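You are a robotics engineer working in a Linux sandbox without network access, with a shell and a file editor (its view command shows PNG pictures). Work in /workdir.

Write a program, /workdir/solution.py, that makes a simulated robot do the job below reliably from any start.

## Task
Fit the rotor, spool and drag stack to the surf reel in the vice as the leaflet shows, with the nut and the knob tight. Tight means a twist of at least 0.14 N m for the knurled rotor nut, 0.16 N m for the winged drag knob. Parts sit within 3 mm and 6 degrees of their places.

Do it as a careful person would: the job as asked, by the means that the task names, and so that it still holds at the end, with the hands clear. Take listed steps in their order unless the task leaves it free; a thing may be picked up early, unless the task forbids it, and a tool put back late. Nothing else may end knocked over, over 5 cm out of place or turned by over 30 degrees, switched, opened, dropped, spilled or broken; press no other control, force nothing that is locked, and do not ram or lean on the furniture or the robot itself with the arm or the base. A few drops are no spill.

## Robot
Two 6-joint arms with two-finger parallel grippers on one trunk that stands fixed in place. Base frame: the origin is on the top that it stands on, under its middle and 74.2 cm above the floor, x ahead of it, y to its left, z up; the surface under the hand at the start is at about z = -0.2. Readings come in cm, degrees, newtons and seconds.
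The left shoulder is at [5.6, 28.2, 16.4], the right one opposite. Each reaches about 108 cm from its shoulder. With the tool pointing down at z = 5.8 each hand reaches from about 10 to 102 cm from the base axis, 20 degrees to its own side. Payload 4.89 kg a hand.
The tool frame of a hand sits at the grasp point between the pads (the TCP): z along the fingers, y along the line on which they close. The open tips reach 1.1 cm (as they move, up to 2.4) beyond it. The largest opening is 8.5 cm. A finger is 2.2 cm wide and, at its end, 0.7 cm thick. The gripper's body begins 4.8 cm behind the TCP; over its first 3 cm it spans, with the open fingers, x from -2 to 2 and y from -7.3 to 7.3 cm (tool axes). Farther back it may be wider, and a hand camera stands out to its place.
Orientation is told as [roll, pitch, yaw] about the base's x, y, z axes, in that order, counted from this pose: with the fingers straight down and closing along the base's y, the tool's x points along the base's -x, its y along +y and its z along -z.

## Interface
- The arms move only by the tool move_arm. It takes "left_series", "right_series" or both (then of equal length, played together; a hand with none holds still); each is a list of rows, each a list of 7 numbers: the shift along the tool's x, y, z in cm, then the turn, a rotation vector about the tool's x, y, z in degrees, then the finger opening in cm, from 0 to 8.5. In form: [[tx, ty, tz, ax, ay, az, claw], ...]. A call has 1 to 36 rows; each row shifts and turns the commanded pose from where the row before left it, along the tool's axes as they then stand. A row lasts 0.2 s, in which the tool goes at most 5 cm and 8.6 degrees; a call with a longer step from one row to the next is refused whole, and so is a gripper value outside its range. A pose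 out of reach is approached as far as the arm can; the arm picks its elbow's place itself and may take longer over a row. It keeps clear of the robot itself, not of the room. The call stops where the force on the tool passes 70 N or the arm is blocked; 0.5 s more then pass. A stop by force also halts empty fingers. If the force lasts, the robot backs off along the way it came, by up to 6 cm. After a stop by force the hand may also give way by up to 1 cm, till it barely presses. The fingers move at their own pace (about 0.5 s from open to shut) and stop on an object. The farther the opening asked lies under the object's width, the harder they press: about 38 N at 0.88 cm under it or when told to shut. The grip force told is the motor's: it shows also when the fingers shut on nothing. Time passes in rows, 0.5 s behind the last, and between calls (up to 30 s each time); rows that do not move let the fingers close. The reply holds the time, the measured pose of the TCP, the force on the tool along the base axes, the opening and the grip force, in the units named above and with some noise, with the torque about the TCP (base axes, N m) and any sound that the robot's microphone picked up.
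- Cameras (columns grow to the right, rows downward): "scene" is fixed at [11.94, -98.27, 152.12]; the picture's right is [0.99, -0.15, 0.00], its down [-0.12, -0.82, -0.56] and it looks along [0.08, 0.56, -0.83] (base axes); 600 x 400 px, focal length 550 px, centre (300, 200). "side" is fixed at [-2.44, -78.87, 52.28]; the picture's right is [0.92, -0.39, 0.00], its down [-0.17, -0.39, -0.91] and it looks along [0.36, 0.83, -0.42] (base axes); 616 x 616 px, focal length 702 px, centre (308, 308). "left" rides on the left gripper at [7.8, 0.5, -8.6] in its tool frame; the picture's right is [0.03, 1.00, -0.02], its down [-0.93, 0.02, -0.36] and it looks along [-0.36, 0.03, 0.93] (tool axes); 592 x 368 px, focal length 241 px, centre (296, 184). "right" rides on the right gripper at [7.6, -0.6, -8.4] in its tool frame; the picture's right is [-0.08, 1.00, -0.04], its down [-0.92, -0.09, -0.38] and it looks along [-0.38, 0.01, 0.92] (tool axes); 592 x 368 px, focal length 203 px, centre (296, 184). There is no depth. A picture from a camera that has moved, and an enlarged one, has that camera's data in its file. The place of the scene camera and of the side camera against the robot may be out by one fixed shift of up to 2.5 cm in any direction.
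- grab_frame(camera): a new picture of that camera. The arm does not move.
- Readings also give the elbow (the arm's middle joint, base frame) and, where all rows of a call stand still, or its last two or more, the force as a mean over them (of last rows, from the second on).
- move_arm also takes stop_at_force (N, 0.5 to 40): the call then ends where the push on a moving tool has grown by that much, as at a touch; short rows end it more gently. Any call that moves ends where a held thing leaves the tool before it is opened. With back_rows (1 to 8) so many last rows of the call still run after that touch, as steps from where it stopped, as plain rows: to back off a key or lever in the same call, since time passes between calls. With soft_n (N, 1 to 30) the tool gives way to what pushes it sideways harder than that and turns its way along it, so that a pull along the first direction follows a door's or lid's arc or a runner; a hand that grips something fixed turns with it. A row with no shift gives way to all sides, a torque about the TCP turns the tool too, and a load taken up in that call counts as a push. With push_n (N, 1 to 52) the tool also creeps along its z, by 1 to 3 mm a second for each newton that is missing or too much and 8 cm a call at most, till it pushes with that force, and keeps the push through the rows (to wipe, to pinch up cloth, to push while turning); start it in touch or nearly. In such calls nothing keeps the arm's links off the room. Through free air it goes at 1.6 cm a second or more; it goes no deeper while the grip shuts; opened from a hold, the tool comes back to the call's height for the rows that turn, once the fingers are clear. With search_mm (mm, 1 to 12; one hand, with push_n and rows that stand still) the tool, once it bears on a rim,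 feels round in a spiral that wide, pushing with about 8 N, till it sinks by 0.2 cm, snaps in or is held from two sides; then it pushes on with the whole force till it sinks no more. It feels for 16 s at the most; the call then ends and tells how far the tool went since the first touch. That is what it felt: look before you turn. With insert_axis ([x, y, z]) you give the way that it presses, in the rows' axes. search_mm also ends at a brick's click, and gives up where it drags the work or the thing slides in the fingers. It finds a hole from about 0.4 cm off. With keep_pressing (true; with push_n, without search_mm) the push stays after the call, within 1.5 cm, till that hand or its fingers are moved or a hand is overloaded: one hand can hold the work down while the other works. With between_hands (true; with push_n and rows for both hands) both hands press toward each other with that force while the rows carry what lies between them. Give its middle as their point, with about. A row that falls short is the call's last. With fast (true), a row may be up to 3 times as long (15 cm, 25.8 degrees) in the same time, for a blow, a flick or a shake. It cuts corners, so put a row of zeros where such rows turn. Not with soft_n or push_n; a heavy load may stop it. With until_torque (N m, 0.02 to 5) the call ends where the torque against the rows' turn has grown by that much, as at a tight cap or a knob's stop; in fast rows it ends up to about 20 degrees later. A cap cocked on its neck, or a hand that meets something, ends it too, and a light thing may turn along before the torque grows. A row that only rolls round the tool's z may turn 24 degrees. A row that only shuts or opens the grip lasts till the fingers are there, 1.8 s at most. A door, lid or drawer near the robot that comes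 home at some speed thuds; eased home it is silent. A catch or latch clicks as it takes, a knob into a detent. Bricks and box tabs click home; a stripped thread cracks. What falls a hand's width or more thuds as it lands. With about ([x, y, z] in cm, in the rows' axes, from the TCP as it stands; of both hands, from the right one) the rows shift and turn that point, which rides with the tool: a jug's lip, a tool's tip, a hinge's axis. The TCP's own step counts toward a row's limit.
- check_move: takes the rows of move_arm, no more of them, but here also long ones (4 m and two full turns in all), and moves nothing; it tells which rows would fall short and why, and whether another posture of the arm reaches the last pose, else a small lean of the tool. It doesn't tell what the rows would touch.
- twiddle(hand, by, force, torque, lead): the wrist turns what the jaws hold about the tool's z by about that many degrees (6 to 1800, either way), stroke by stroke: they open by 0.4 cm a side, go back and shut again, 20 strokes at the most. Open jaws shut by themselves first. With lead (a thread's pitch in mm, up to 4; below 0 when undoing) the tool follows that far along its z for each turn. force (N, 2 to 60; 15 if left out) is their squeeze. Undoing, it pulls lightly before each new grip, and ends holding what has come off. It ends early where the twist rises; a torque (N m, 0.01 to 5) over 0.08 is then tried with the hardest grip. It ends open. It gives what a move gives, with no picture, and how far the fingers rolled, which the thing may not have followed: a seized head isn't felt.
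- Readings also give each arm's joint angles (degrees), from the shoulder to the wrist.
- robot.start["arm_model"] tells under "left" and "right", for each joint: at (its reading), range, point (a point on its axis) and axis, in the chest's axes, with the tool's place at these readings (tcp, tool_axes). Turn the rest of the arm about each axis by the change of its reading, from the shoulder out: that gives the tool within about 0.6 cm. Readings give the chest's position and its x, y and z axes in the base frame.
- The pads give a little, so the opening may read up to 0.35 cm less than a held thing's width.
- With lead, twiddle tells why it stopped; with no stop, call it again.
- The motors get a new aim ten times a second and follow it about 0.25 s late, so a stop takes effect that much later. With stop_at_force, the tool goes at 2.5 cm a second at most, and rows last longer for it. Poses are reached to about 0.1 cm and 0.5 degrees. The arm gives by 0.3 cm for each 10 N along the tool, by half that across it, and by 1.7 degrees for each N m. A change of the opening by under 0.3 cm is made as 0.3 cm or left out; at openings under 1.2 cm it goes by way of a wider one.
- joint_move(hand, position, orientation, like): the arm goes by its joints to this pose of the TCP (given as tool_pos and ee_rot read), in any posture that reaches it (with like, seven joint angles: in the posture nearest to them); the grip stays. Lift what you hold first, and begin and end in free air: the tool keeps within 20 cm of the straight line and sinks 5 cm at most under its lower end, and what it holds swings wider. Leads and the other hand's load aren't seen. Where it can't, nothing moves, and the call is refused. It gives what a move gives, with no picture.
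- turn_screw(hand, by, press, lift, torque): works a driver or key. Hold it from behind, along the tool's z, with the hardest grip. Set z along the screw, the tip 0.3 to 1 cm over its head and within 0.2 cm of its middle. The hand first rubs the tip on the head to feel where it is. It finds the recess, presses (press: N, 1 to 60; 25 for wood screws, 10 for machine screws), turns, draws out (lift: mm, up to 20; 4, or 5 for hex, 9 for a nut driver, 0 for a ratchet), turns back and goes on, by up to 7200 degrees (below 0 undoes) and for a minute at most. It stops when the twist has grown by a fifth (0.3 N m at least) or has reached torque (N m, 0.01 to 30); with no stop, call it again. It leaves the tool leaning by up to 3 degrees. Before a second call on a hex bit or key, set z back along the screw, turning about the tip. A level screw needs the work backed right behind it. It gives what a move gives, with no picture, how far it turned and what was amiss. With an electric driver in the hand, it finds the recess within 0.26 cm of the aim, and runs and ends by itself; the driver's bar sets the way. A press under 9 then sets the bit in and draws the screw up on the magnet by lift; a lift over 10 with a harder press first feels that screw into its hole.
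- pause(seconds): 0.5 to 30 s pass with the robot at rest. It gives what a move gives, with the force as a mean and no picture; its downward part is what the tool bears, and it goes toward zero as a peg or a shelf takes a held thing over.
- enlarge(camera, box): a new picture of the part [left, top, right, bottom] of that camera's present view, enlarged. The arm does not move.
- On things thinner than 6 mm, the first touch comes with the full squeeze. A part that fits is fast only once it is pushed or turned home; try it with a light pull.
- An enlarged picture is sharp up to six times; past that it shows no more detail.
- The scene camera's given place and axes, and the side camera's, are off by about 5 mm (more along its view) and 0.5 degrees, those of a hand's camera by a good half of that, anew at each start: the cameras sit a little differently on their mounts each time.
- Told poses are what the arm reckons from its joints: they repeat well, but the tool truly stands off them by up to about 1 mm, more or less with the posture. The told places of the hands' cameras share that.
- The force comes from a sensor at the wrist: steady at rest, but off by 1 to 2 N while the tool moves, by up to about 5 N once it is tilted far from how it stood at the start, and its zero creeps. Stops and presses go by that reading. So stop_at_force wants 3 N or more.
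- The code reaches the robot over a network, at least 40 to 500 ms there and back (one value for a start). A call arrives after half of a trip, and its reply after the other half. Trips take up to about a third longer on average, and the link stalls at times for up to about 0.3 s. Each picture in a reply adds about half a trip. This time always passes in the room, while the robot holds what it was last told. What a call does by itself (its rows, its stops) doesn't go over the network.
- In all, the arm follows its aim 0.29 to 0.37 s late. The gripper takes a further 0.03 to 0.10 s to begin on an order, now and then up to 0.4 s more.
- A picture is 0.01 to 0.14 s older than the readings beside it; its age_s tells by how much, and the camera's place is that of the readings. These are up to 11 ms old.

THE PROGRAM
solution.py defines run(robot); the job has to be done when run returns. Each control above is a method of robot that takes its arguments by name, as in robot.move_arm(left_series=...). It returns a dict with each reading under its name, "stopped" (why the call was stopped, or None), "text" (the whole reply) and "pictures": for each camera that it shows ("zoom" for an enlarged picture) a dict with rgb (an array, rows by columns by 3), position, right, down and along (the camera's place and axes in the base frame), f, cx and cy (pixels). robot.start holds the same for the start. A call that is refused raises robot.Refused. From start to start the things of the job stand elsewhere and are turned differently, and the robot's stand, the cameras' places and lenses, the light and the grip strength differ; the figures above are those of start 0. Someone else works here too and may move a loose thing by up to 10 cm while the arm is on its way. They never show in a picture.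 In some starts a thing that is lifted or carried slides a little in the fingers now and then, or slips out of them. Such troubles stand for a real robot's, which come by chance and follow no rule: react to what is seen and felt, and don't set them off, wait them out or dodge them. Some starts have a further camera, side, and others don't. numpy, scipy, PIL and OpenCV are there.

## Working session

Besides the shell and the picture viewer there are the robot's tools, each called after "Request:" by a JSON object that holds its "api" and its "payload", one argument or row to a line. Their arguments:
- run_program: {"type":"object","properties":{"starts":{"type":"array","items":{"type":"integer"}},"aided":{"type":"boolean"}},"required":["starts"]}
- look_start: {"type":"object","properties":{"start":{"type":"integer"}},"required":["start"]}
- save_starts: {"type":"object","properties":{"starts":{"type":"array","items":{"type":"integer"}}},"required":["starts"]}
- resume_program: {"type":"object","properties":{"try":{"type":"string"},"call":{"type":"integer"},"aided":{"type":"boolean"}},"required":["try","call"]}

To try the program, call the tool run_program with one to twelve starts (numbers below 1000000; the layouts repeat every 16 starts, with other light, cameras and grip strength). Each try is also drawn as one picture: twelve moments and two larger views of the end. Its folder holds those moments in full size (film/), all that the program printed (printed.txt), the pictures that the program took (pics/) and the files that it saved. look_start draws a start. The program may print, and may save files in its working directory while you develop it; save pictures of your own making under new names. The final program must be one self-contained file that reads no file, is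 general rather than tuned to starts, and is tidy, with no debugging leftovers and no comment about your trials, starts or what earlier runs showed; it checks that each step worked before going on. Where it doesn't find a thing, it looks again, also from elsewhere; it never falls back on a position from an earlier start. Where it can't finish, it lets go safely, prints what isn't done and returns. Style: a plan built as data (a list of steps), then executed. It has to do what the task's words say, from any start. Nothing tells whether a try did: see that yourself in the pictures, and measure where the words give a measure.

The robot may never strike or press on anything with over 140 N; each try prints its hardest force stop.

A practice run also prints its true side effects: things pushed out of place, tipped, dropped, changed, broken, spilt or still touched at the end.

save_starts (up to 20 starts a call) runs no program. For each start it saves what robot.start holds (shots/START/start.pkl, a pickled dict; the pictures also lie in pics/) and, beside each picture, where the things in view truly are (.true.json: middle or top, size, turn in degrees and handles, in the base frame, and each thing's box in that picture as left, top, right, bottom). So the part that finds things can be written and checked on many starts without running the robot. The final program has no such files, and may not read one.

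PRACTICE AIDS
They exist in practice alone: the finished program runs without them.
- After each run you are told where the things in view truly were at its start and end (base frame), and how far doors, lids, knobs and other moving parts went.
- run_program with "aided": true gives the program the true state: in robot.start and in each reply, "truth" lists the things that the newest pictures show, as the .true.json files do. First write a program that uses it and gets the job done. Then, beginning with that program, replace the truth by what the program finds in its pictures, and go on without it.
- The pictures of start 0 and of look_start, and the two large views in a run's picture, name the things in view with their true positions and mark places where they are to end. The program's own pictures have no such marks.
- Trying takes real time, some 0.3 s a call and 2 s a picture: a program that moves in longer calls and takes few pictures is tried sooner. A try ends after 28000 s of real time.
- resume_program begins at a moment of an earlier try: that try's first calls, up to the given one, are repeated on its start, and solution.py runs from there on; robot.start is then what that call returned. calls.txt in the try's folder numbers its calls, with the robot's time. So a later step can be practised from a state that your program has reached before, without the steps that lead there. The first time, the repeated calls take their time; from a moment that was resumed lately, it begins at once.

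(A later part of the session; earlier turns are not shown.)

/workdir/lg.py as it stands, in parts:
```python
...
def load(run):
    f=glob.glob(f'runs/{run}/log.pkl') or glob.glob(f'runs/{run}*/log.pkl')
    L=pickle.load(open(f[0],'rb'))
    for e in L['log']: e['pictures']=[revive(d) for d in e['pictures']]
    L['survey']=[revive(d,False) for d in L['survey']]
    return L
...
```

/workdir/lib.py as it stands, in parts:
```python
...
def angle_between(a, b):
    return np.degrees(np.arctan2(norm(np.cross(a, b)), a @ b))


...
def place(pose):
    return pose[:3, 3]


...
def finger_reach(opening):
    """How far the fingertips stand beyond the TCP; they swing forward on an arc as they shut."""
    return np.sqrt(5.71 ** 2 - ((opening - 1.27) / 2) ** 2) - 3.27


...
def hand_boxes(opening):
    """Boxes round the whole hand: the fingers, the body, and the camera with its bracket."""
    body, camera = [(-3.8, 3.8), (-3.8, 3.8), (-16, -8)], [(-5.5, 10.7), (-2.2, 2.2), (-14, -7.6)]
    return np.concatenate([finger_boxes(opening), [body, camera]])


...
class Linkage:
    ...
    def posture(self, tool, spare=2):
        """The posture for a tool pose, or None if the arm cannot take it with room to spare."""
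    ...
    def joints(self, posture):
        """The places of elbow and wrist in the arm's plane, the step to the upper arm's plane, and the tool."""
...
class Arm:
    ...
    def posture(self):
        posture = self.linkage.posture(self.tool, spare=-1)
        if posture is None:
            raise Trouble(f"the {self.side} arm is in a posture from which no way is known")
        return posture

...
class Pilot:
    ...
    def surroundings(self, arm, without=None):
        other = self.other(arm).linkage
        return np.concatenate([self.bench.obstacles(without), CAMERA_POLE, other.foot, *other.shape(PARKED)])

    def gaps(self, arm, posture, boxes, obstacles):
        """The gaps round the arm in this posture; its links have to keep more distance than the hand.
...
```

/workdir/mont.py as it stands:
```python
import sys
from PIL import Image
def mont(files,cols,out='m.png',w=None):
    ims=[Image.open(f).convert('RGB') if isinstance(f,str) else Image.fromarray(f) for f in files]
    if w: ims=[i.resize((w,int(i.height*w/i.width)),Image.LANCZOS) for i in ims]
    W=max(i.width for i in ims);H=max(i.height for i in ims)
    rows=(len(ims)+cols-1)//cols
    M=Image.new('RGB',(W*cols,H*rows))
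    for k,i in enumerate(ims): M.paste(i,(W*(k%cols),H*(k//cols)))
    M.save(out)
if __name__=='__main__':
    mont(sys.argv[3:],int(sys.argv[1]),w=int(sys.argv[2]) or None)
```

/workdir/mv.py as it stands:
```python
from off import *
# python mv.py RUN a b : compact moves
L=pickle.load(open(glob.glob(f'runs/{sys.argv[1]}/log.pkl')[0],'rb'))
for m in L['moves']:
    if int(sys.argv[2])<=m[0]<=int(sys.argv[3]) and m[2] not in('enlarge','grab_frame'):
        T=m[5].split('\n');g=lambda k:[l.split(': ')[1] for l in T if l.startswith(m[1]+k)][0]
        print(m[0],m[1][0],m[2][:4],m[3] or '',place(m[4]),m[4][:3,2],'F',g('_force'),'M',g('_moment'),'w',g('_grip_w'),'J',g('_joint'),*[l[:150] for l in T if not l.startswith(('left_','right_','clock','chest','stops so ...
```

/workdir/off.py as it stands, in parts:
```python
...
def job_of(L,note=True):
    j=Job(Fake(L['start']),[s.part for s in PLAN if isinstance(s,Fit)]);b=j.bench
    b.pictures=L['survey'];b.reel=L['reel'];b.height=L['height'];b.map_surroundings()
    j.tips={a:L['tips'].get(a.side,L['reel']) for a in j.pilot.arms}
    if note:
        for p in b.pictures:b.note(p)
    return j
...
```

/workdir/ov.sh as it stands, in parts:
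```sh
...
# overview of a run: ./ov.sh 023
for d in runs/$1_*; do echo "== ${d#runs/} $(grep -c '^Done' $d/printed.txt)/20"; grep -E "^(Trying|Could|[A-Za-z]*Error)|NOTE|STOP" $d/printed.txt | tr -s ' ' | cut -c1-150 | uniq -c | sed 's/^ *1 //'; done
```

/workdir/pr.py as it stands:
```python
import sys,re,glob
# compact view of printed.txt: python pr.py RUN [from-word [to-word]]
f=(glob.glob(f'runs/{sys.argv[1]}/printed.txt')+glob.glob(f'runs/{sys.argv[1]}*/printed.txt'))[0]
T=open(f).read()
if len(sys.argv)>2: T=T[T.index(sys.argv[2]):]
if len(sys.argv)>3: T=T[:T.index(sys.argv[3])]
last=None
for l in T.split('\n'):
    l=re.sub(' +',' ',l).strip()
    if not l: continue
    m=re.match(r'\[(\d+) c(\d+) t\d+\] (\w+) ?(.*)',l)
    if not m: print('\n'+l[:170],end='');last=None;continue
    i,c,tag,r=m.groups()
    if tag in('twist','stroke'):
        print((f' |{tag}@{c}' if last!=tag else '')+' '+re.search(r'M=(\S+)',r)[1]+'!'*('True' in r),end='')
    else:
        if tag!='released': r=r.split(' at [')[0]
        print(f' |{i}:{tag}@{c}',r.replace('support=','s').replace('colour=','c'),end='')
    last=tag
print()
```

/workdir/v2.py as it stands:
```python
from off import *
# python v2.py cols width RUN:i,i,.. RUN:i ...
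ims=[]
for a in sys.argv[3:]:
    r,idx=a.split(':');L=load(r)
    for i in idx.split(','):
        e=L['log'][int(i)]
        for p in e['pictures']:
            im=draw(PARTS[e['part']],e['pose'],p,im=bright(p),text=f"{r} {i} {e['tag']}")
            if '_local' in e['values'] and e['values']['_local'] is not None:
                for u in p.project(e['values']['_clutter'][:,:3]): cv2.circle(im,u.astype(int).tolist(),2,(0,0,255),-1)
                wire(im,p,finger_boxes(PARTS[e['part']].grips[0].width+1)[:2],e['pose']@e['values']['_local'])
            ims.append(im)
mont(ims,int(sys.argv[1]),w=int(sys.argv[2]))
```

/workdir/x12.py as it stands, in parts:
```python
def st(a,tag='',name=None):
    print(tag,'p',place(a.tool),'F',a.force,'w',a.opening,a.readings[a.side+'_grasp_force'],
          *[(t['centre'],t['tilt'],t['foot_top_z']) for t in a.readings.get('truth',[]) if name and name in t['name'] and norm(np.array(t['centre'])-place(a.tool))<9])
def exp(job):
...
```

```bash
cd /workdir && python v2.py 3 520 034_start106:82,95,99,84
```

```text
(no output)
```

View /workdir/m.png

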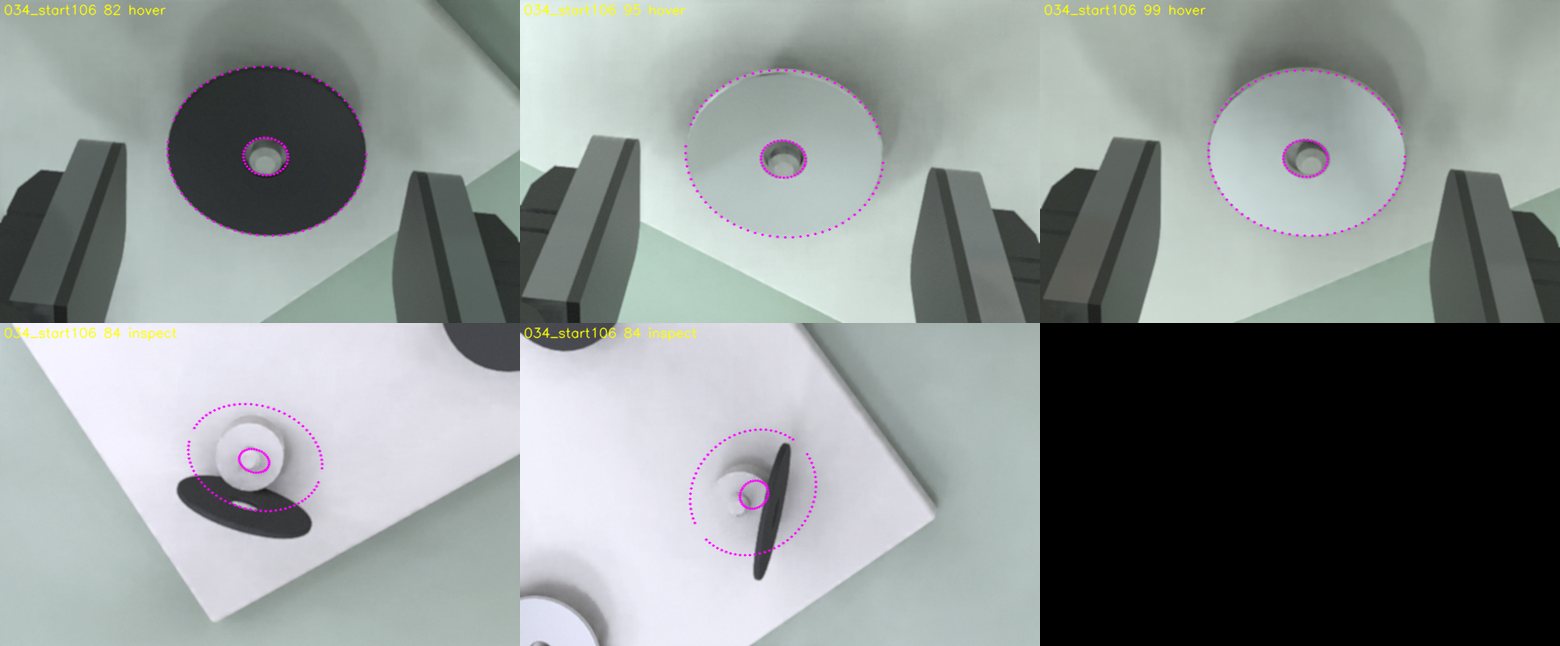

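```bash
cd /workdir && cat lg.py | head -30; cat > t34.py <<'E'
from off import *
rows=[]
for f in sorted(glob.glob('runs/023_*/log.pkl')+glob.glob('runs/034_*/log.pkl')):
    L=pickle.load(open(f,'rb'));T=open(f.replace('log.pkl','printed.txt')).read()
    import re
    calls={int(a):int(b) for a,b in re.findall(r'\[(\d+) c(\d+) ',T)}
    M={m[0]:m for m in L['moves']};out=[]
    for i,e in enumerate(L['log']):
        if e['tag']=='gripped' and ('disc' in e['part'] or 'plate' in e['part']) and e['pose'][2,3]-L['height']>1.3:
            tool=M[calls[i]-1][4];h=L['log'][i-1]
            if angle_between(-Z,tool[:3,2])>5: continue
            tip=tool[2,3]-finger_reach(3.28)
            y=(place(h['pose'])-place(tool))@tool[:3,1]
            out.append(f"{e['pose'][2,3]-L['height']:.2f}/{tip-L['height']-1.6:+.2f}/{y:+.2f}"+('!!' if e['values']['w']<3 else ''))
            tr=h['truth'][0]['foot_top_z'][0]-L['height'] if h['truth'] else 0
    print(f[5:17],f'{tr:.2f}',*out)
E
python t34.py
```

```text
from lib import *
import lib,pickle,glob,sys
from mont import mont
PARTS={p.name:p for p in vars(lib).values() if isinstance(p,Part)}
def revive(d,mask=True):
    p=Picture.__new__(Picture);p.__dict__.update({k:v for k,v in d.items() if k not in('mask','corr')});p.camera=Camera(d['corr'])
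    if mask: p.unhidden=np.unpackbits(d['mask'])[:p.size.prod()].reshape(p.rgb.shape[:2]).copy()
    return p
def load(run):
    f=glob.glob(f'runs/{run}/log.pkl') or glob.glob(f'runs/{run}*/log.pkl')
    L=pickle.load(open(f[0],'rb'))
    for e in L['log']: e['pictures']=[revive(d) for d in e['pictures']]
    L['survey']=[revive(d,False) for d in L['survey']]
    return L
def draw(part,pose,p,col=(255,0,255),im=None,text=None):
    if im is None:
        im=p.rgb.copy()
        c,_=cv2.findContours(1-p.unhidden,cv2.RETR_LIST,cv2.CHAIN_APPROX_NONE);cv2.drawContours(im,c,-1,(0,255,255),1)
    if pose is not None:
      for u in p.project(carry(pose,outline(part,pose,p)[0])):
        if np.abs(u).max()<5000: cv2.circle(im,tuple(np.round((u-.5)*8).astype(int)),7,col,-1,cv2.LINE_AA,3)
    if text: cv2.putText(im,text,(4,16),0,.5,(255,255,0),1,cv2.LINE_AA)
    return im
def show(L,idx,cols=3,w=592):
    ims=[]
    for i in idx:
        e=L['log'][i]
        for p in e['pictures']: ims.append(draw(PARTS[e['part']],e['pose'],p,text=f"{i} {e['tag']}"))
    mont(ims,cols,w=w)
if __name__=='__main__':
023_start32/ 1.62 1.69/-0.12/-0.03 1.61/-0.29/-0.01 1.62/-0.24/+0.13 1.66/-0.16/+0.00
023_start33/ 1.67 1.57/-0.28/-0.01 1.60/-0.24/+0.03 1.59/-0.20/-0.02 1.66/-0.22/-0.04 1.64/-0.26/+0.02 1.63/-0.23/+0.06
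023_start37/ 1.61 1.55/-0.28/-0.01 1.58/-0.27/-0.01 1.58/-0.26/+0.02 1.58/-0.27/-0.00 1.63/-0.17/+0.13
023_start38/ 1.64 1.61/-0.32/+0.01 1.61/-0.26/+0.00 1.59/-0.23/-0.02 1.66/-0.23/+0.01 1.55/-0.32/-0.02 1.61/-0.24/+0.07
023_start39/ 1.62 1.58/-0.28/-0.01 1.66/-0.17/-0.06 1.62/-0.23/-0.03 1.60/-0.15/-0.00 1.63/-0.15/+0.00 1.63/-0.15/-0.02
023_start40/ 1.60 1.61/-0.17/+0.05 1.57/-0.26/+0.07 1.61/-0.22/+0.08 1.60/-0.24/+0.05 1.63/-0.25/-0.03 1.59/-0.25/+0.01 1.60/-0.23/+0.03 1.64/-0.06/+0.03
023_start46/ 1.59 1.61/-0.27/+0.04 1.65/-0.17/-0.07 1.59/-0.29/+0.02 1.65/-0.21/+0.08 1.63/-0.19/+0.05 1.58/-0.19/+0.01
023_start51/ 1.67 1.62/-0.23/-0.07 1.68/-0.20/-0.08 1.62/-0.20/-0.01 1.70/-0.17/+0.03 1.59/-0.23/-0.11 1.64/-0.20/+0.04
023_start57/ 1.54 1.60/-0.24/+0.09 1.63/-0.23/-0.01 1.63/-0.12/-0.08 1.61/-0.29/-0.03 1.60/-0.23/-0.05 1.62/-0.21/+0.00
023_start61/ 1.61 1.62/-0.24/-0.04 1.56/-0.27/+0.03 1.59/-0.28/-0.02 1.67/-0.25/+0.02 1.59/-0.21/+0.01 1.62/-0.17/-0.03
034_start100 1.61 1.65/-0.21/+0.03 1.62/-0.21/-0.03 1.61/-0.25/-0.01 1.69/-0.12/-0.10!! 1.62/-0.20/-0.06 1.70/-0.11/-0.04
034_start102 1.55 1.61/-0.25/+0.04 1.64/-0.25/+0.05 1.58/-0.32/-0.00 1.69/-0.17/-0.04 1.59/-0.29/+0.01 1.67/-0.13/-0.02
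034_start106 1.61 1.68/-0.11/-0.02!! 1.81/-0.01/+0.03!! 1.74/-0.04/+0.09!!
034_start107 1.58 1.63/-0.26/-0.00 1.58/-0.29/+0.01 1.61/-0.29/+0.04 1.66/-0.17/-0.06 1.62/-0.18/-0.01 1.58/-0.23/+0.03
034_start108 1.66 1.64/-0.18/-0.03 1.66/-0.21/-0.05 1.56/-0.37/-0.01 1.64/-0.25/+0.01 1.59/-0.27/+0.00 1.61/-0.25/-0.05
034_start111 1.58 1.60/-0.24/+0.01 1.59/-0.26/+0.02 1.64/-0.24/+0.00 1.70/-0.15/+0.01 1.56/-0.35/+0.01 1.62/-0.11/+0.01
034_start112 1.64 1.64/-0.19/+0.03 1.61/-0.30/-0.02 1.58/-0.30/+0.04 1.60/-0.19/+0.01 1.62/-0.17/+0.05
034_start115 1.63 1.61/-0.30/+0.07 1.57/-0.26/+0.08 1.59/-0.28/-0.05 1.68/-0.13/-0.07 1.62/-0.20/-0.09 1.54/-0.15/-0.08
034_start117 1.63
034_start120 1.51 1.56/-0.34/-0.02 1.56/-0.28/-0.01 1.52/-0.39/+0.03 1.63/-0.26/-0.01 1.56/-0.31/-0.05 1.57/-0.21/+0.00
034_start126 1.63 1.61/-0.25/-0.05 1.59/-0.23/-0.08 1.60/-0.27/+0.04 1.60/-0.24/-0.06 1.63/-0.19/-0.02 1.65/-0.15/-0.04
034_start98/ 1.61 1.60/-0.32/-0.04 1.68/-0.17/+0.01 1.59/-0.26/-0.04 1.63/-0.20/-0.08 1.57/-0.24/-0.06 1.62/-0.18/+0.01
```

```bash
cd /workdir; python - <<'E'
import pickle,re
from lib import *
L=pickle.load(open('runs/034_start126/log.pkl','rb'))
for m in L['moves']:
    if 'passed its limit' in m[5]: print(m[0],m[3],[l for l in m[5].split('\n') if 'limit' in l]);break
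E
sed -n 130,305p src/c_vision.py
```

```text
162 {'stop_at_force': 10} ['stopped in row 8 (right hand): the force on the tool passed its limit at 70 N (the readings are from after the stop); the commanded pose is now the measured one']
    eye = carry(inverse(pose), place(picture.pose))
    pieces = [edge.seen_from(eye) for edge in part.edges]
    points, tangents = map(np.concatenate, zip(*pieces))
    rough = np.repeat([edge.rough for edge in part.edges], [len(piece[0]) for piece in pieces])
    pixels = picture.project(carry(pose, points))
    along = unit(picture.project(carry(pose, points + 0.01 * tangents)) - pixels)
    play = np.hypot(0.7, np.hypot(rough, 0.012) * picture.f / norm(eye))
    return points, along[:, ::-1] * [1, -1], play


def doubled(normals):
    return np.stack([normals[..., 0] ** 2 - normals[..., 1] ** 2, 2 * normals[..., 0] * normals[..., 1]], -1)


def correlate(image, kernel):
    image, kernel = np.atleast_3d(image, kernel.astype(np.float32))
    return sum(cv2.filter2D(image[..., i], -1, kernel[..., i], borderType=cv2.BORDER_CONSTANT)
               for i in range(image.shape[2]))


def slide_onto(part, pose, shifts, pictures):
    """Picks the shift of a guessed pose by which its outline lies best on the edges. Returns score and pose."""
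    middle = carry(pose, part.edges[0].points.mean(0))
    scores = 0
    for picture in pictures:
        points, normals, _ = outline(part, pose, picture)
        offsets = np.round((picture.project(carry(pose, points)) - picture.project(middle)) / COARSE).astype(int)
        half = np.abs(offsets).max()
        kernel = np.zeros((2 * half + 1, 2 * half + 1, 2))
        np.add.at(kernel, (offsets[:, 1] + half, offsets[:, 0] + half), doubled(normals) / len(points))
        scores += lookup(correlate(picture.coarse_edges, kernel), picture.project(middle + shifts) / COARSE)
    return scores.max(), shift(shifts.reshape(-1, 3)[scores.argmax()]) @ pose


def match_edges(part, pose, picture, reach):
    """Pairs the outline with the edges next to it. Returns a pose's misfits and the count of points tried."""
    points, normals, play = outline(part, pose, picture)
    pixels = picture.project(carry(pose, points))
    steps = np.arange(-16, 16.1, 0.5)
    lines = pixels[:, None] + normals[:, None] * steps[:, None]
    profiles = lookup(picture.colours, np.clip(lines, 1, picture.size - 1))
    slope = norm(ndimage.gaussian_filter1d(profiles, 2.0, axis=1, order=1))
    contrast = slope / (profiles.mean(2) + 20)
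    crest = (slope >= np.roll(slope, 1, 1)) & (slope > np.roll(slope, -1, 1)) & (contrast > 0.006)
    merit = crest * np.sqrt(contrast) * np.exp(-0.5 * (steps / (reach * play[:, None])) ** 2)
    index = merit[:, 1:-1].argmax(1) + 1
    rows = np.arange(len(points))
    before, at, after = (slope[rows, index + i] for i in (-1, 0, 1))
    offset = steps[index] + 0.25 * np.clip((after - before) / (2 * at - before - after + 1e-9), -1, 1)
    shown = picture.shows(pixels)
    found = (merit[rows, index] > 1e-3) & shown
    edges = pixels + normals * offset[:, None]

    def misfit(other):
        return (((picture.project(carry(other, points)) - edges) * normals).sum(1) / play)[found]
    return misfit, max(shown.sum(), len(points) / 3)


def tamed(misfits, scale):
    """Misfits with the large ones cut down, so that stray edges weigh little."""
    return scale * np.sign(misfits) * np.sqrt(np.log1p((misfits / scale) ** 2))


def refine(part, pose, pictures, belief=lambda pose: []):
    """Fits the outline to the edges. Returns the pose and the share of the outline that lies on edges."""
    for reach in (5, 3, 2, 2):
        matches = [match_edges(part, pose, picture, reach) for picture in pictures]

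        def misfits(x):
            other = pose @ shift(x[:3]) @ turn(x[3:] * 20)
            return np.concatenate([tamed(misfit(other), reach / 2) for misfit, _ in matches] + [belief(other), x])
        x = least_squares(misfits, np.zeros(6), max_nfev=12).x
        pose = pose @ shift(x[:3]) @ turn(x[3:] * 20)
    support = np.mean([np.sum(np.abs(misfit(pose)) < 1.5) / count for misfit, count in matches])
    return pose, support


def locate(part, guesses, shifts, pictures, belief=lambda pose: []):
    """Of the guesses, each with any of the shifts, the pose that the pictures bear out best, and its support."""
    slid = sorted((slide_onto(part, guess, shifts, pictures) for guess in guesses), key=lambda fit: -fit[0])
    return max((refine(part, pose, pictures, belief) for _, pose in slid[:4]), key=lambda fit: fit[1])


def best_turn(part, pose, yaws, pictures):
    """The pose turned about its z axis by that one of the angles with which the outline lies best on the edges."""
    def merit(turned):
        outlines = [(picture, *outline(part, turned, picture)) for picture in pictures]
        return sum(np.mean(lookup(picture.edges, picture.project(carry(turned, points))) * doubled(normals))
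                   for picture, points, normals, _ in outlines)
    return max((pose @ turn(Z * yaw) for yaw in yaws), key=merit)


def hunt(part, spot, pictures):
    """The pose of a part that stands or leans somewhere about this spot, and its support."""
    shifts = within(1.2, 1.2, 1.1, step=0.08)
    leans = [np.eye(4)] + [turn(level(side) * tilt) for tilt in (13, 27) for side in range(0, 360, 45)]
    yaws = sorted(part.yaws, key=lambda yaw: -slide_onto(part, shift(spot) @ turn(Z * yaw), shifts, pictures)[0])
    best = locate(part, [shift(spot) @ lean @ turn(Z * yaw) for lean in leans for yaw in yaws[:3]], shifts, pictures)
    for step in (6, 3):
        if len(part.yaws) > 1:
            best = refine(part, best_turn(part, best[0], range(360), pictures), pictures)
        nudged = [best[0] @ turn(step * axis) for axis in (X, Y, -X, -Y)]
        best = max(best, locate(part, nudged, within(0.5, 0.5, 0.3), pictures), key=lambda fit: fit[1])
    return best


def within(*reach, step=0.07):
    """A lattice of shifts that go this far either way along x, y and z."""
    return grid(*(np.linspace(-r, r, 2 * int(r / step) + 1) for r in reach))


def near(expected, spread, axes=np.eye(4)):
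    """The belief that a pose is as expected, give or take a spread along and about each of these axes."""
    def belief(pose):
        change = inverse(axes) @ pose @ inverse(expected) @ axes
        return np.r_[place(change), rotvec_of(change)] / spread
    return belief


def likeness(part, pose, picture):
    """How well the colours at this pose are the part's, from 0 to 1."""
    def share(band):
        radii = np.linspace(band.inner, band.outer, 5)[1:-1, None, None]
        pixels = picture.project(carry(pose, level(np.arange(0, 360, 10)) * radii + Z * band.height))
        shown = picture.shows(pixels)
        return np.sum(lookup(band.colour.likeness(picture.hsv), pixels) * shown) / (shown.sum() + 1)
    return np.prod([*map(share, part.bands)]) ** (1 / len(part.bands)) * np.prod([*map(share, part.telltales)])


def sightings(part, picture, ground):
    """Places where a picture from straight above shows rings and colours like the part's, as (x, y, score)."""
    depth = place(picture.pose)[2] - ground - part.bands[0].height
    scale = picture.f / depth
    half = int(max(band.outer for band in part.bands) * scale) + 2
    offsets = grid(*[np.arange(-half, half + 1.0)] * 2)[..., ::-1]
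    radii = {radius for band in part.bands for radius in (band.inner, band.outer)}
    rings = sum(np.clip(1 - np.abs(norm(offsets) - radius * scale), 0, 1) / radius ** 0.5 for radius in radii)
    score = correlate(picture.edges, doubled(unit(offsets)) * rings[..., None] / rings.sum())
    for band in part.bands:
        width = max((band.outer - band.inner) / 2, 0.8 / scale)
        area = np.clip(1 - np.abs(norm(offsets) / scale - (band.inner + band.outer) / 2) / width, 0, 1)
        share = correlate(band.colour.likeness(picture.hsv) * picture.unhidden, area / area.sum())
        score *= np.maximum(share, 0) ** (1 / len(part.bands))
    peaks = (score > 0.2) & (score == ndimage.maximum_filter(score, 2 * half))
    rays = picture.rays(np.argwhere(peaks)[:, ::-1] + 0.5)
    return np.c_[place(picture.pose)[:2] - rays[:, :2] / rays[:, 2:] * depth, score[peaks]]


@dataclass
class Camera:
    """What is known of a hand's camera beyond the data that come with its pictures."""
    correction: np.ndarray = field(default_factory=lambda: np.eye(4))

    def calibrate(self, views, tip):
        """Finds the correction with which all views of the bare shaft agree. Returns the shaft's tip, or None."""
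        guesses = [shift(tip + Z * rise) for rise in (-0.8, 0, 0.8)]
        upright = near(guesses[1], [2, 2, 1, 0.2, 0.2, 0.2], guesses[1])
        marks = np.outer([0, -7.6], Z)
        seen = [view.project(carry(locate(SHAFT, guesses, within(2, 2, 0, step=0.05), [view], upright)[0], marks))
                for view in views]
        misfits = [lambda pose: np.ravel([view.project(carry(pose, marks)) for view in views]) - np.ravel(seen)]

        def all_misfits(x):
            self.correction = shift(x[:3]) @ turn(x[3:6])
            return np.concatenate([misfit(shift(x[6:])) for misfit in misfits] + [x[:6] / 0.3])
        x = np.r_[np.zeros(6), tip]
        for reach in (6, 3, 2.5, 2.5):
            x = least_squares(all_misfits, x, loss="soft_l1").x
            all_misfits(x)
            misfits = [match_edges(SHAFT, shift(x[6:]), view, reach)[0] for view in views]
        if np.mean(np.abs(all_misfits(x)) < 1.5) > 0.72:
            return x[6:]
        self.correction = np.eye(4)
        return None
```

```bash
cd /workdir && python pr.py 034_start126 "fit the clutch hood" "fit the knurled"; python mv.py 034_start126 156 166; python v2.py 2 520 034_start100:132
```

```text
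fit the clutch hood. |26:inspect@137 s0.9 c0.99 foot=-0.1 |27:grasp@137 cost=0.04 side=right tilt=0.0 kind=Grip |28:hover@143 s0.8 c0.62 d=[-0.01 0.02 0.06] |29:gripped@145 w=0.87 F=[ 0.2 -0.3 3.5] g=40.8 |30:held@150 s0.61 c0.8 d=[-0. -0.11 0.11] r=[1.61 0.21 0.55] |31:slid@150 s0.8 c0.8 d=[-0.01 -0.28 0.14] r=[ 3.22 0.29 -0.37] |32:held@152 s0.84 c0.87 d=[-0.01 -0.03 -0. ] r=[ 0.03 0.04 -0.02] |33:down@156 hit=False foot=-0.81 F=[-0.6 -0.8 0.9] |34:down@157 foot=-7.4 F=[-0.3 -0.3 3.9] |35:pressed@162 excess=-0.05 F=[-0.2 -0.5 2.4] |36:aligned@167 s0.74 error=-0.92
Done: fit the surf reel rotor. |37:inspect@171 s0.95 c0.98 foot=-0.05 |38:grasp@171 cost=0.08 side=right tilt=0.0 kind=Grip |39:hover@177 s1.0 c0.98 d=[0. 0.02 0.11] |40:gripped@179 w=2.2 F=[-0.1 -1.2 1.7] g=41.0 |41:held@184 s0.87 c0.85 d=[-0.04 0.02 -0.02] r=[-0.13 -0.8 -0.26] |42:down@188 hit=False foot=-0.9 F=[-0.6 -0.9 1. ] |43:down@189 foot=-4.62 F=[ 0. -0.5 1.4] |44:pressed@194 excess=-0.04 F=[-0.3 -0.9 1.6]
Done:
156 r move {'stop_at_force': 4.5} [27.65  3.41 21.8 ] [-0.01 -0.06 -1.  ] F [-0.6, -0.8, 0.9] M [0.15, -0.1, 0.02] w 0.87 J [49.9, 3.8, 0.0, 104.5, 105.2, 91.8, -125.7]
157 r move {'stop_at_force': 4.5} [27.67  3.32 15.2 ] [-0.01 -0.07 -1.  ] F [-0.3, -0.3, 3.9] M [0.07, 0.04, -0.03] w 0.87 J [49.9, 7.5, 0.0, 110.8, 115.0, 91.9, -125.7]
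158 r move  [27.72  3.24 15.1 ] [-0.01 -0.07 -1.  ] F [0.0, -0.9, 1.3] M [0.15, -0.01, 0.02] w 1.83 J [49.8, 7.5, 0.0, 111.0, 115.2, 91.9, -125.8]
159 r move  [27.74  3.27 20.24] [-0.01 -0.07 -1.  ] F [0.4, -0.4, 0.6] M [0.06, 0.05, -0.02] w 1.83 J [49.8, 4.5, 0.0, 106.2, 107.3, 91.9, -125.8]
160 r move  [27.35 -0.58 21.13] [-0.    0.01 -1.  ] F [-0.4, -1.1, 1.2] M [0.15, -0.06, 0.01] w 1.83 J [45.8, -3.1, 0.0, 113.3, 110.4, 89.7, -40.5]
161 r move {'stop_at_force': 4.5} [27.36 -0.57 13.86] [ 0. -0. -1.] F [0.1, -1.4, 1.7] M [0.21, 0.02, 0.01] w 1.83 J [46.1, 2.0, 0.0, 120.1, 122.0, 90.2, -40.2]
162 r move {'stop_at_force': 10} [27.41 -0.57 13.37] [ 0. -0. -1.] F [-0.2, -0.5, 2.4] M [0.1, 0.02, 0.0] w 1.64 J [46.1, 2.4, 0.0, 120.5, 122.9, 90.2, -40.2] stopped in row 8 (right hand): the force on the tool passed its limit at 70 N (the readings are from after the stop); the commanded pose is now the me
163 r move  [27.34 -0.6  21.15] [-0. -0. -1.] F [0.4, -0.1, 1.0] M [0.03, 0.05, -0.02] w 1.64 J [46.0, -2.8, 0.0, 112.9, 109.8, 90.0, -40.3]
164 r move  [28.39 -0.14 30.73] [-0.06 -0.02 -1.  ] F [0.3, -1.0, 1.1] M [0.15, 0.02, -0.02] w 8.49 J [44.6, -3.2, 0.0, 98.2, 91.8, 88.5, -59.4]
166 r move  [24.77  2.41 30.28] [ 0.14 -0.16 -0.98] F [0.6, -0.3, 1.7] M [0.1, 0.1, 0.0] w 8.49 J [57.0, 0.0, 0.0, 96.4, 92.8, 101.8, -138.2]
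```

View /workdir/m.png

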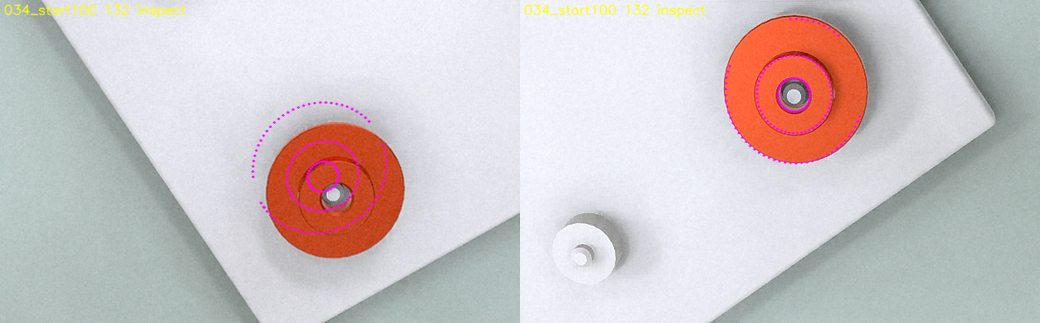

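```bash
cd /workdir; python pr.py 034_start108 "fit the pressure" "fit the winged"; python mv.py 034_start108 529 533;python mv.py 034_start108 561 563; python mv.py 034_start108 575 577; python - <<'E'
from off import *
L=load('034_start108');j=job_of(L,False);a=j.pilot.arms[0]
print(a.linkage.shoulder,L['walls'],a.linkage.offset,a.linkage.upper,a.linkage.fore,a.linkage.wrist,a.linkage.hand,a.linkage.elbow_limit)
for m in L['moves']:
    if m[0] in(531,562,576):
        p=a.linkage.posture(m[4],-1);print(p,a.linkage.joints(p)[:3],j.pilot.gaps(a,p,hand_boxes(8.5),j.pilot.surroundings(a)))
print(L['start']['arm_model']['left']['range'])
E
ls runs/034_start108/film
```

```text
fit the pressure plate. |126:inspect@530 s0.81 c0.66 foot=-0.03 |127:grasp@530 cost=0.13 side=left tilt=0.0 kind=Grip
STOP 531 stopped in row 12 (left hand): the arm was blocked (forearm on somethi [ 8.02 7.43 15.97]
Trying again: the left hand did not get there: stopped in row 12 (left hand): the arm was blocked (forearm on something outside); the commanded pose is now the measured o |128:inspect@539 s0.75 c0.61 foot=0.02 |129:grasp@539 cost=1.09 side=right tilt=40.0 kind=Grip |130:hover@545 s0.82 c0.71 d=[-0.03 0.02 -0.04] |131:gripped@547 w=1.64 F=[ 1.8 -0.9 2.9] g=29.8
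Trying again: the fingers did not shut squarely on the winged drag knob. |132:inspect@556 s0.83 c0.65 foot=-0.07 |133:inspect@561 s0.81 c0.66 foot=-0.06 |134:grasp@561 cost=0.91 side=left tilt=0.0 kind=Grip
STOP 562 stopped in row 12 (left hand): the arm was blocked (forearm on somethi [ 7.35 8.79 11.77]
Trying again: the left hand did not get there: stopped in row 12 (left hand): the arm was blocked (forearm on something outside); the commanded pose is now the measured o |135:inspect@570 s0.82 c0.62 foot=-0.06 |136:inspect@575 s0.82 c0.65 foot=-0.05 |137:grasp@575 cost=1.69 side=left tilt=10.0 kind=Grip
STOP 576 stopped in row 13 (left hand): the arm was blocked (forearm on somethi [ 8.45 8.15 13.09]
Trying again: the left hand did not get there: stopped in row 13 (left hand): the arm was blocked (forearm on something outside); the commanded pose is now the measured o |138:inspect@584 s0.75 c0.64 foot=0.01 |139:grasp@584 cost=2.01 side=right tilt=40.0 kind=Grip |140:hover@590 s0.86 c0.58 d=[-0.02 0.04 -0.05] |141:gripped@592 w=4.16 F=[ 3.4 -1.3 1.8] g=29.3 |142:held@597 s0.89 c0.58 d=[-0. -0.05 0.07] r=[ 0.18 0.14 -0.07] |143:down@601 hit=True foot=-0.59 F=[ 2.6 -1.1 2. ] |144:pressed@606 excess=-0.0 F=[0.9 0.1 0.7]
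Done:
529 l move  [12.79  3.61 17.88] [-0.37  0.36 -0.86] F [0.9, -0.9, 0.2] M [0.07, 0.11, 0.06] w 8.48 J [56.0, 4.2, 0.0, 108.4, 82.0, 84.3, -132.4]
531 l move  [ 8.02  7.43 15.97] [-0.11  0.14 -0.98] F [0.4, -1.1, -0.2] M [0.15, 0.04, 0.02] w 1.96 J [62.5, -13.3, 0.0, 127.8, 104.6, 88.2, -99.0] the left forearm leant on something, up to 80 N hardest press of base, trunk or arm so far: 43 N stopped in row 12 (left hand): the arm was blocked (forearm on something outside); the commanded pose is now the measured one
532 l move  [43.66 28.71 97.87] [ 0.98  0.   -0.17] F [-0.3, -1.9, 1.2] M [0.07, 0.13, 0.22] w 1.96 J [-0.1, -10.2, 0.0, 40.1, 109.9, 90.1, 0.0] the left forearm leant on something, up to 13 N hardest press of base, trunk or arm so far: 43 N
533 r move  [12.01  6.69 37.75] [-0.38 -0.04 -0.92] F [2.1, -0.5, 0.5] M [0.07, 0.22, -0.07] w 8.51 J [58.0, 1.9, 0.0, 82.6, 70.3, 72.4, 57.1] hardest press of base, trunk or arm so far: 43 N
562 l move  [ 7.35  8.79 11.77] [-0.1   0.1  -0.99] F [0.6, -0.4, 0.4] M [0.03, 0.07, 0.06] w 5.2 J [62.2, -13.5, 0.0, 135.2, 113.8, 87.8, -73.8] the left forearm leant on something, up to 31 N hardest press of base, trunk or arm so far: 43 N stopped in row 12 (left hand): the arm was blocked (forearm on something outside); the commanded pose is now the measured one
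563 l move  [43.91 28.55 97.81] [ 0.99 -0.   -0.17] F [-0.4, -2.3, 1.4] M [0.1, 0.16, 0.27] w 5.2 J [-0.3, -10.1, 0.0, 40.4, 110.4, 89.5, 0.2] the left forearm leant on something, up to 12 N hardest press of base, trunk or arm so far: 43 N
576 l move  [ 8.45  8.15 13.09] [-0.12  0.09 -0.99] F [-0.2, -0.2, 0.5] M [0.02, -0.07, 0.03] w 4.68 J [60.1, -13.8, 0.0, 133.2, 111.5, 86.8, -68.7] the left forearm leant on something, up to 38 N hardest press of base, trunk or arm so far: 43 N stopped in row 13 (left hand): the arm was blocked (forearm on something outside); the commanded pose is now the measured one
577 l move  [43.86 28.64 97.83] [ 0.98 -0.   -0.17] F [0.3, -2.2, 1.7] M [0.09, 0.22, 0.25] w 4.68 J [-0.3, -10.0, 0.0, 40.1, 110.0, 89.7, 0.2] the left forearm leant on something, up to 6 N hardest press of base, trunk or arm so far: 43 N
[ 6.02 42.   16.39] [[ 0.15 -0.99 96.28]
 [ 0.99  0.15 69.43]
 [-0.15  0.99 55.28]] 13.395940000000001 42.500139631515445 39.203006262275345 9.994356000000002 24.202128000000002 164.0
[-62.54 -13.3  127.76   9.89  -1.81  98.99] (array([ 1.51, 50.67, 57.75]), array([17.96, 19.01, 41.52]), array([-11.89,  -6.18,  -0.  ])) [ 7.05  3.99  4.    4.    4.   -1.2 ]
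[-62.24 -13.47 135.2    7.93  -2.11  73.79] (array([ 1.41, 50.76, 57.72]), array([16.94, 21.25, 37.1 ]), array([-11.85,  -6.24,  -0.  ])) [ 7.05  3.71  4.    4.    4.   -1.3 ]
[-60.09 -13.81 133.23   7.97  -3.25  68.64] (array([ 0.96, 50.79, 57.66]), array([17.99, 21.19, 38.41]), array([-11.61,  -6.68,  -0.  ])) [ 7.05  4.    4.    4.    4.   -1.4 ]
[[-170.0, 170.0], [-95.0, 112.0], [0.0, 0.0], [2.0, 164.0], [-66.0, 273.0], [-170.0, 170.0], [-175.0, 175.0]]
00_0s.png
01_36s.png
02_105s.png
03_155s.png
04_226s.png
05_320s.png
06_495s.png
07_682s.png
08_842s.png
09_988s.png
10_1223s.png
11_1373s.png
```

View /workdir/runs/034_start108/film.png

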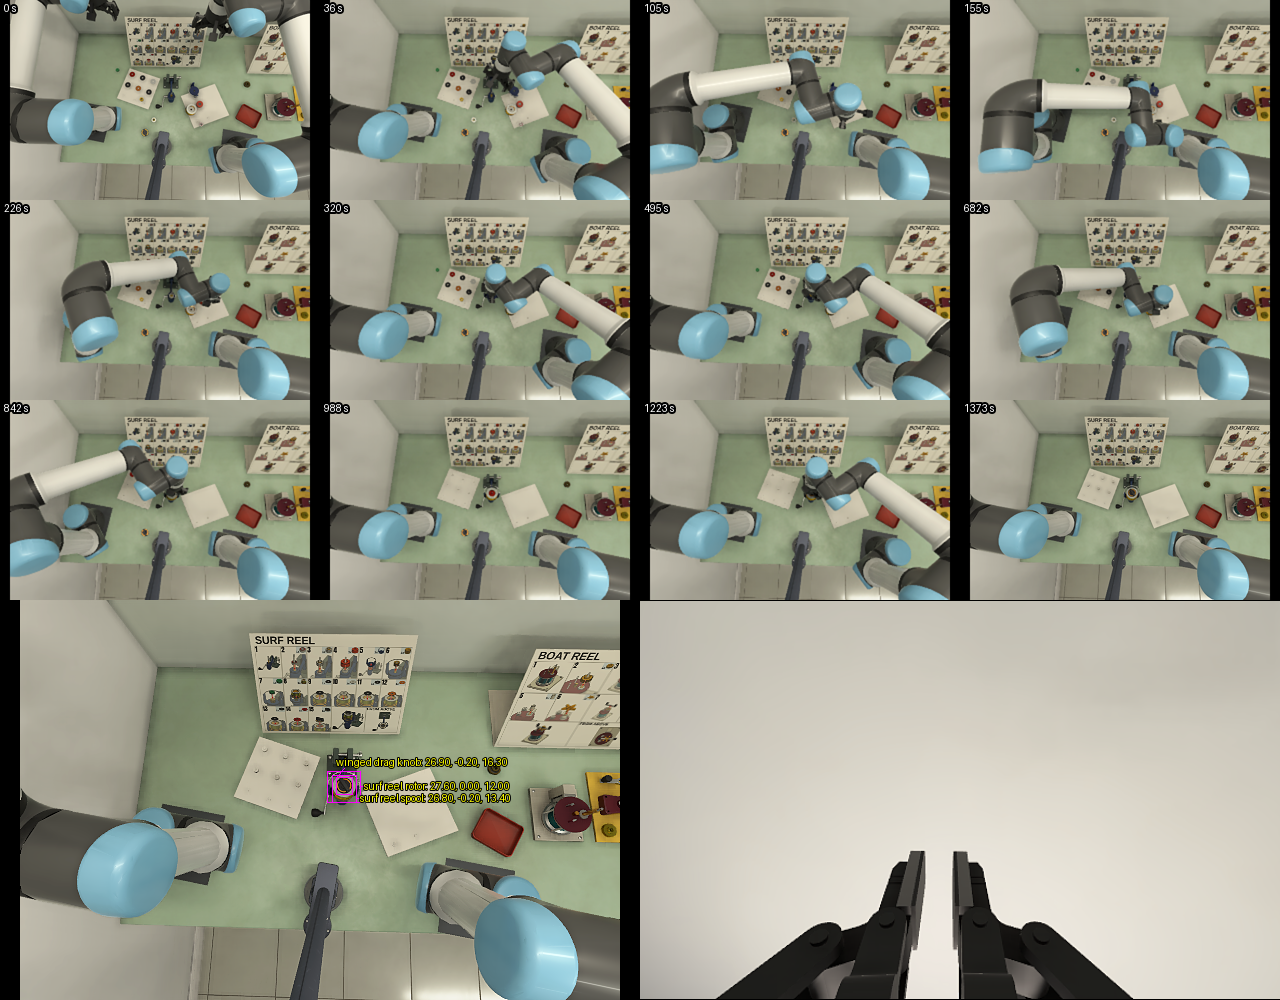

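```bash
cd /workdir; cat > t35.py <<'E'
import pickle,glob,sys,re,collections
for f in sorted(sum([glob.glob(f'runs/{r}*/log.pkl') for r in sys.argv[1:]],[])):
    L=pickle.load(open(f,'rb'));C=collections.defaultdict(list)
    for m in L['moves']:
        for l in m[5].split('\n'):
            if not l.startswith(('left_','right_','clock','chest','stops so','left joints','right joints','stopped in','hardest')) and m[2] not in('enlarge','grab_frame'):
                C[re.sub(r'[-\d.]+','#',l)[:70]].append(m[0])
    print(f[5:18],*[f'\n   {k} {v[:3]} x{len(v)}' for k,v in C.items() if not re.search(r'mean|Mean|pushed|push |went|crept',k)])
E
python t35.py 034 | head -70
```

```text
034_start100/ 
   right hand out of reach, approached as far as the arm can: row # (row  [305] x1
034_start102/
034_start106/
034_start107/
034_start108/ 
   the left forearm leant on something, up to # N [531, 532, 562] x6
034_start111/
034_start112/
034_start115/
034_start117/ 
   heard: thud [342] x1 
   left hand out of reach, approached as far as the arm can: row # (row # [411, 420, 421] x13
034_start120/
034_start126/
034_start98/l
```

```bash
cd /workdir && python t35.py 023 | grep -v '^023_start[0-9]*/l$'; python pr.py 034_start102 "fit the pressure" | cut -c1-1500; python mv.py 034_start102 524 546 | cut -c1-210; python pr.py 034_start117 "tighten the knurled" | cut -c1-700 | head -8; grep -h "TRUE" runs/034_start102/printed.txt | tail -4 | cut -c1-250
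```

```text
023_start32/l 
   heard: thud [382] x1
023_start37/l 
   head pan, tilt: [#, #] [1, 2, 5] x593
023_start38/l 
   head pan, tilt: [#, #] [1, 2, 5] x488

fit the pressure plate. |123:inspect@516 s0.86 c0.73 foot=0.03 |124:grasp@516 cost=1.64 side=left tilt=30.0 kind=Grip
Trying again: the left arm has no clear way. |125:inspect@521 s0.88 c0.75 foot=0.0 |126:grasp@521 cost=2.05 side=left tilt=30.0 kind=Grip |127:hover@529 s0.9 c0.78 d=[-0.03 0.04 -0.02] |128:gripped@531 w=3.8 F=[ 0.4 -1.8 1.4] g=41.4 |129:held@536 s0.89 c0.78 d=[ 0. -0.02 0.02] r=[ 0.41 -0.7 -0.26] |130:down@540 hit=True foot=-0.62 F=[ 0.5 -2.7 1.4]
STOP 543 stopped in row 5 (left hand): the held thing left the tool; the comman [29.13 -2.55 21.76]
Could not fit the winged drag knob: a part slipped out of the fingers.
Not done: fit the winged drag knob; tighten the winged drag knob; take the hands away.
real 1242 s, cpu 70 s
524 l move {'stop_at_force': 4.5} [11.08 17.36  7.9 ] [-0.3   0.4  -0.87] F [0.9, -2.3, 0.8] M [0.23, 0.13, -0.06] w 4.72 J [48.9, -6.9, 0.0, 136.1, 99.3, 92.5, -4.3]
525 l move {'stop_at_force': 4.5} [ 9.9  18.98  4.42] [-0.3   0.4  -0.87] F [0.8, -2.3, 1.1] M [0.22, 0.08, -0.07] w 4.72 J [48.6, -5.2, 0.0, 141.5, 106.5, 92.6, -4.5]
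526 l move  [ 9.9  18.97  4.32] [-0.29  0.4  -0.87] F [0.1, -2.4, 0.8] M [0.25, 0.04, -0.11] w 4.72 J [48.6, -5.0, 0.0, 141.6, 106.7, 92.6, -4.5]
527 l move  [ 9.95 18.88  4.22] [-0.29  0.4  -0.87] F [0.3, -2.0, 0.7] M [0.2, 0.06, -0.08] w 4.72 J [48.7, -4.7, 0.0, 141.5, 107.0, 92.6, -4.5]
528 l move  [ 9.9  18.98  4.22] [-0.29  0.4  -0.87] F [0.5, -2.1, 0.5] M [0.22, 0.09, -0.08] w 4.72 J [48.6, -4.9, 0.0, 141.7, 107.0, 92.6, -4.5]
530 l move {'stop_at_force': 4.5} [ 9.33 19.75  2.53] [-0.3   0.41 -0.86] F [0.5, -1.9, 1.0] M [0.18, 0.07, -0.06] w 4.72 J [48.5, -3.1, 0.0, 144.0, 110.6, 92.8, -4.5]
531 l move  [ 9.33 19.75  2.53] [-0.3   0.41 -0.86] F [0.4, -1.8, 1.4] M [0.15, 0.06, -0.06] w 3.8 J [48.5, -3.1, 0.0, 144.0, 110.5, 92.8, -4.5]
532 l move  [ 9.32 19.76  2.91] [-0.3   0.41 -0.86] F [0.5, -2.0, 0.0] M [0.23, 0.09, -0.08] w 3.8 J [48.5, -3.8, 0.0, 143.7, 109.6, 92.8, -4.5]
533 l move  [14.74 12.55 18.47] [-0.3   0.41 -0.86] F [0.4, -2.2, 0.2] M [0.25, 0.07, -0.1] w 3.8 J [49.6, -6.5, 0.0, 117.8, 80.9, 92.2, -3.6]
534 l move  [29.4  -2.88 22.13] [-0.32  0.4  -0.86] F [0.5, -1.8, 0.5] M [0.18, 0.1, -0.07] w 3.8 J [48.0, 19.8, 0.0, 82.5, 71.8, 91.8, -3.2]
535 l move  [29.46 -2.89 20.16] [-0.31  0.4  -0.87] F [0.6, -1.7, 0.9] M [0.12, 0.08, -0.04] w 3.8 J [48.1, 20.1, 0.0, 84.9, 75.2, 92.1, -3.0]
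537 l move  [29.46 -2.89 19.6 ] [-0.32  0.41 -0.86] F [0.4, -2.4, 1.1] M [0.22, 0.04, -0.1] w 3.8 J [48.1, 21.0, 0.0, 84.7, 74.7, 92.2, -3.5]
538 l move  [29.46 -2.89 19.6 ] [-0.32  0.41 -0.86] F [0.5, -2.4, 1.1] M [0.21, 0.04, -0.1] w 3.8 J [48.1, 21.0, 0.0, 84.7, 74.7, 92.2, -3.5]
539 l move  [29.49 -2.9  19.66] [-0.31  0.41 -0.86] F [0.6, -2.2, 0.9] M [0.21, 0.08, -0.08] w 3.8 J [48.3, 21.0, 0.0, 84.6, 74.7, 92.5, -3.1]
540 l move {'stop_at_force': 4.5} [29.48 -2.91 18.51] [-0.32  0.41 -0.85] F [0.5, -2.7, 1.4] M [0.19, 0.04, -0.09] w 3.8 J [48.2, 21.7, 0.0, 85.3, 75.6, 92.3, -3.3] stopped in row 9 (left hand): the force on th
541 l move  [29.46 -2.82 18.53] [-0.32  0.41 -0.85] F [0.6, -2.1, 0.8] M [0.21, 0.08, -0.09] w 4.81 J [48.2, 21.6, 0.0, 85.5, 75.7, 92.3, -3.4]
542 l move  [29.45 -2.82 19.64] [-0.32  0.41 -0.85] F [0.6, -1.8, 0.2] M [0.21, 0.12, -0.08] w 4.81 J [48.2, 21.2, 0.0, 84.4, 74.2, 92.3, -3.4]
543 l move  [29.13 -2.55 21.76] [-0.05  0.07 -1.  ] F [-0.2, -0.2, 0.4] M [0.02, -0.01, 0.0] w 1.41 J [47.4, 4.2, 0.0, 103.8, 103.4, 90.5, -4.3] stopped in row 5 (left hand): the held thing left the tool; the c
544 l move  [29.14 -2.56 21.75] [-0.05  0.06 -1.  ] F [-0.1, -0.2, 0.0] M [0.04, 0.0, -0.01] w 2.39 J [47.3, 4.2, 0.0, 103.8, 103.4, 90.5, -4.3]
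545 l move  [29.2  -2.73 24.73] [-0.05  0.06 -1.  ] F [-0.4, -0.1, 0.6] M [0.01, -0.04, -0.02] w 2.39 J [47.4, 3.4, 0.0, 100.1, 98.9, 90.5, -4.3]
546 l move  [43.75 28.45 97.87] [ 0.99 -0.   -0.17] F [-2.1, 0.3, -2.2] M [-0.05, -0.24, 0.04] w 2.39 J [0.6, -10.0, 0.0, 40.1, 110.3, 90.6, 0.2]

tighten the knurled rotor nut. |70:inspect@331 s1.0 c0.99 foot=0.01 |71:grasp@331 cost=1.02 side=left tilt=30.0 kind=Grip |72:hover@337 s0.97 c0.99 d=[ 0.04 -0.02 0.03] |73:gripped@339 w=2.21 F=[-0.5 0.2 2.7] g=39.6
NOTE 342 heard: thud
STOP 342 stopped in row 8 (left hand): the held thing left the tool; the comman [24.81 22.21 22.28]
Looking again: a part slipped out of the fingers. |74:pressed@345 excess=-0.49 F=[0. 0.2 1. ] |75:seated@347 s0.58 c0.0 |76:seated@349 s0.5 c0.0 |77:seated@351 s0.47 c0.0 |78:inspect@406 s0.62 c0.0 foot=2.21 |79:inspect@410 s0.79 c0.65 foot=1.39 |80:grasp@410 cost=15.95 side=left tilt=58.0 kind=Dab
NOTE 411 left hand out of reach, approached as far as the arm can: row 15 (row 15: the arm would meet the robot's body; short by 1.0 cm and 7.0 degrees)
Trying again: the left hand did not get there: it fell short. |81:inspect@418 s0.76 c0.65 foot=1.35 |82:grasp@418 cost=8.96 side=left tilt=58.0 kind=Dab
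NOTE 420 left hand out of reach, approached as far as the arm can: row 13 (row 13: the arm would meet the robot's body; short by 0.4 cm and 0.0 degrees)
  [123 c516 t1080] inspect support=0.86 colour=0.73 foot=0.03 at [ 8.93 20.32 -0.92] tilt 0.4 yaw -142.4 TRUE [8.9, 20.3] -1.0 tilt 0 yaw -143.0
  [125 c521 t1103] inspect support=0.88 colour=0.75 foot=0.0 at [ 8.93 20.35 -0.95] tilt 0.3 yaw -143.8 TRUE [8.9, 20.3] -1.0 tilt 0 yaw -143.0
  [127 c529 t1135] hover support=0.9 colour=0.78 d=[-0.03  0.04 -0.02] at [ 8.89 20.39 -0.97] tilt 0.2 yaw -144.2 TRUE [8.9, 20.3] -1.0 tilt 0 yaw -143.0
  [129 c536 t1148] held support=0.89 colour=0.78 d=[ 0.   -0.02  0.02] r=[ 0.41 -0.7  -0.26] at [29.04 -2.32 16.66] tilt 1.1 yaw -141.3 TRUE [29.0, -2.3] 16.7 tilt 0 yaw -141.0
```

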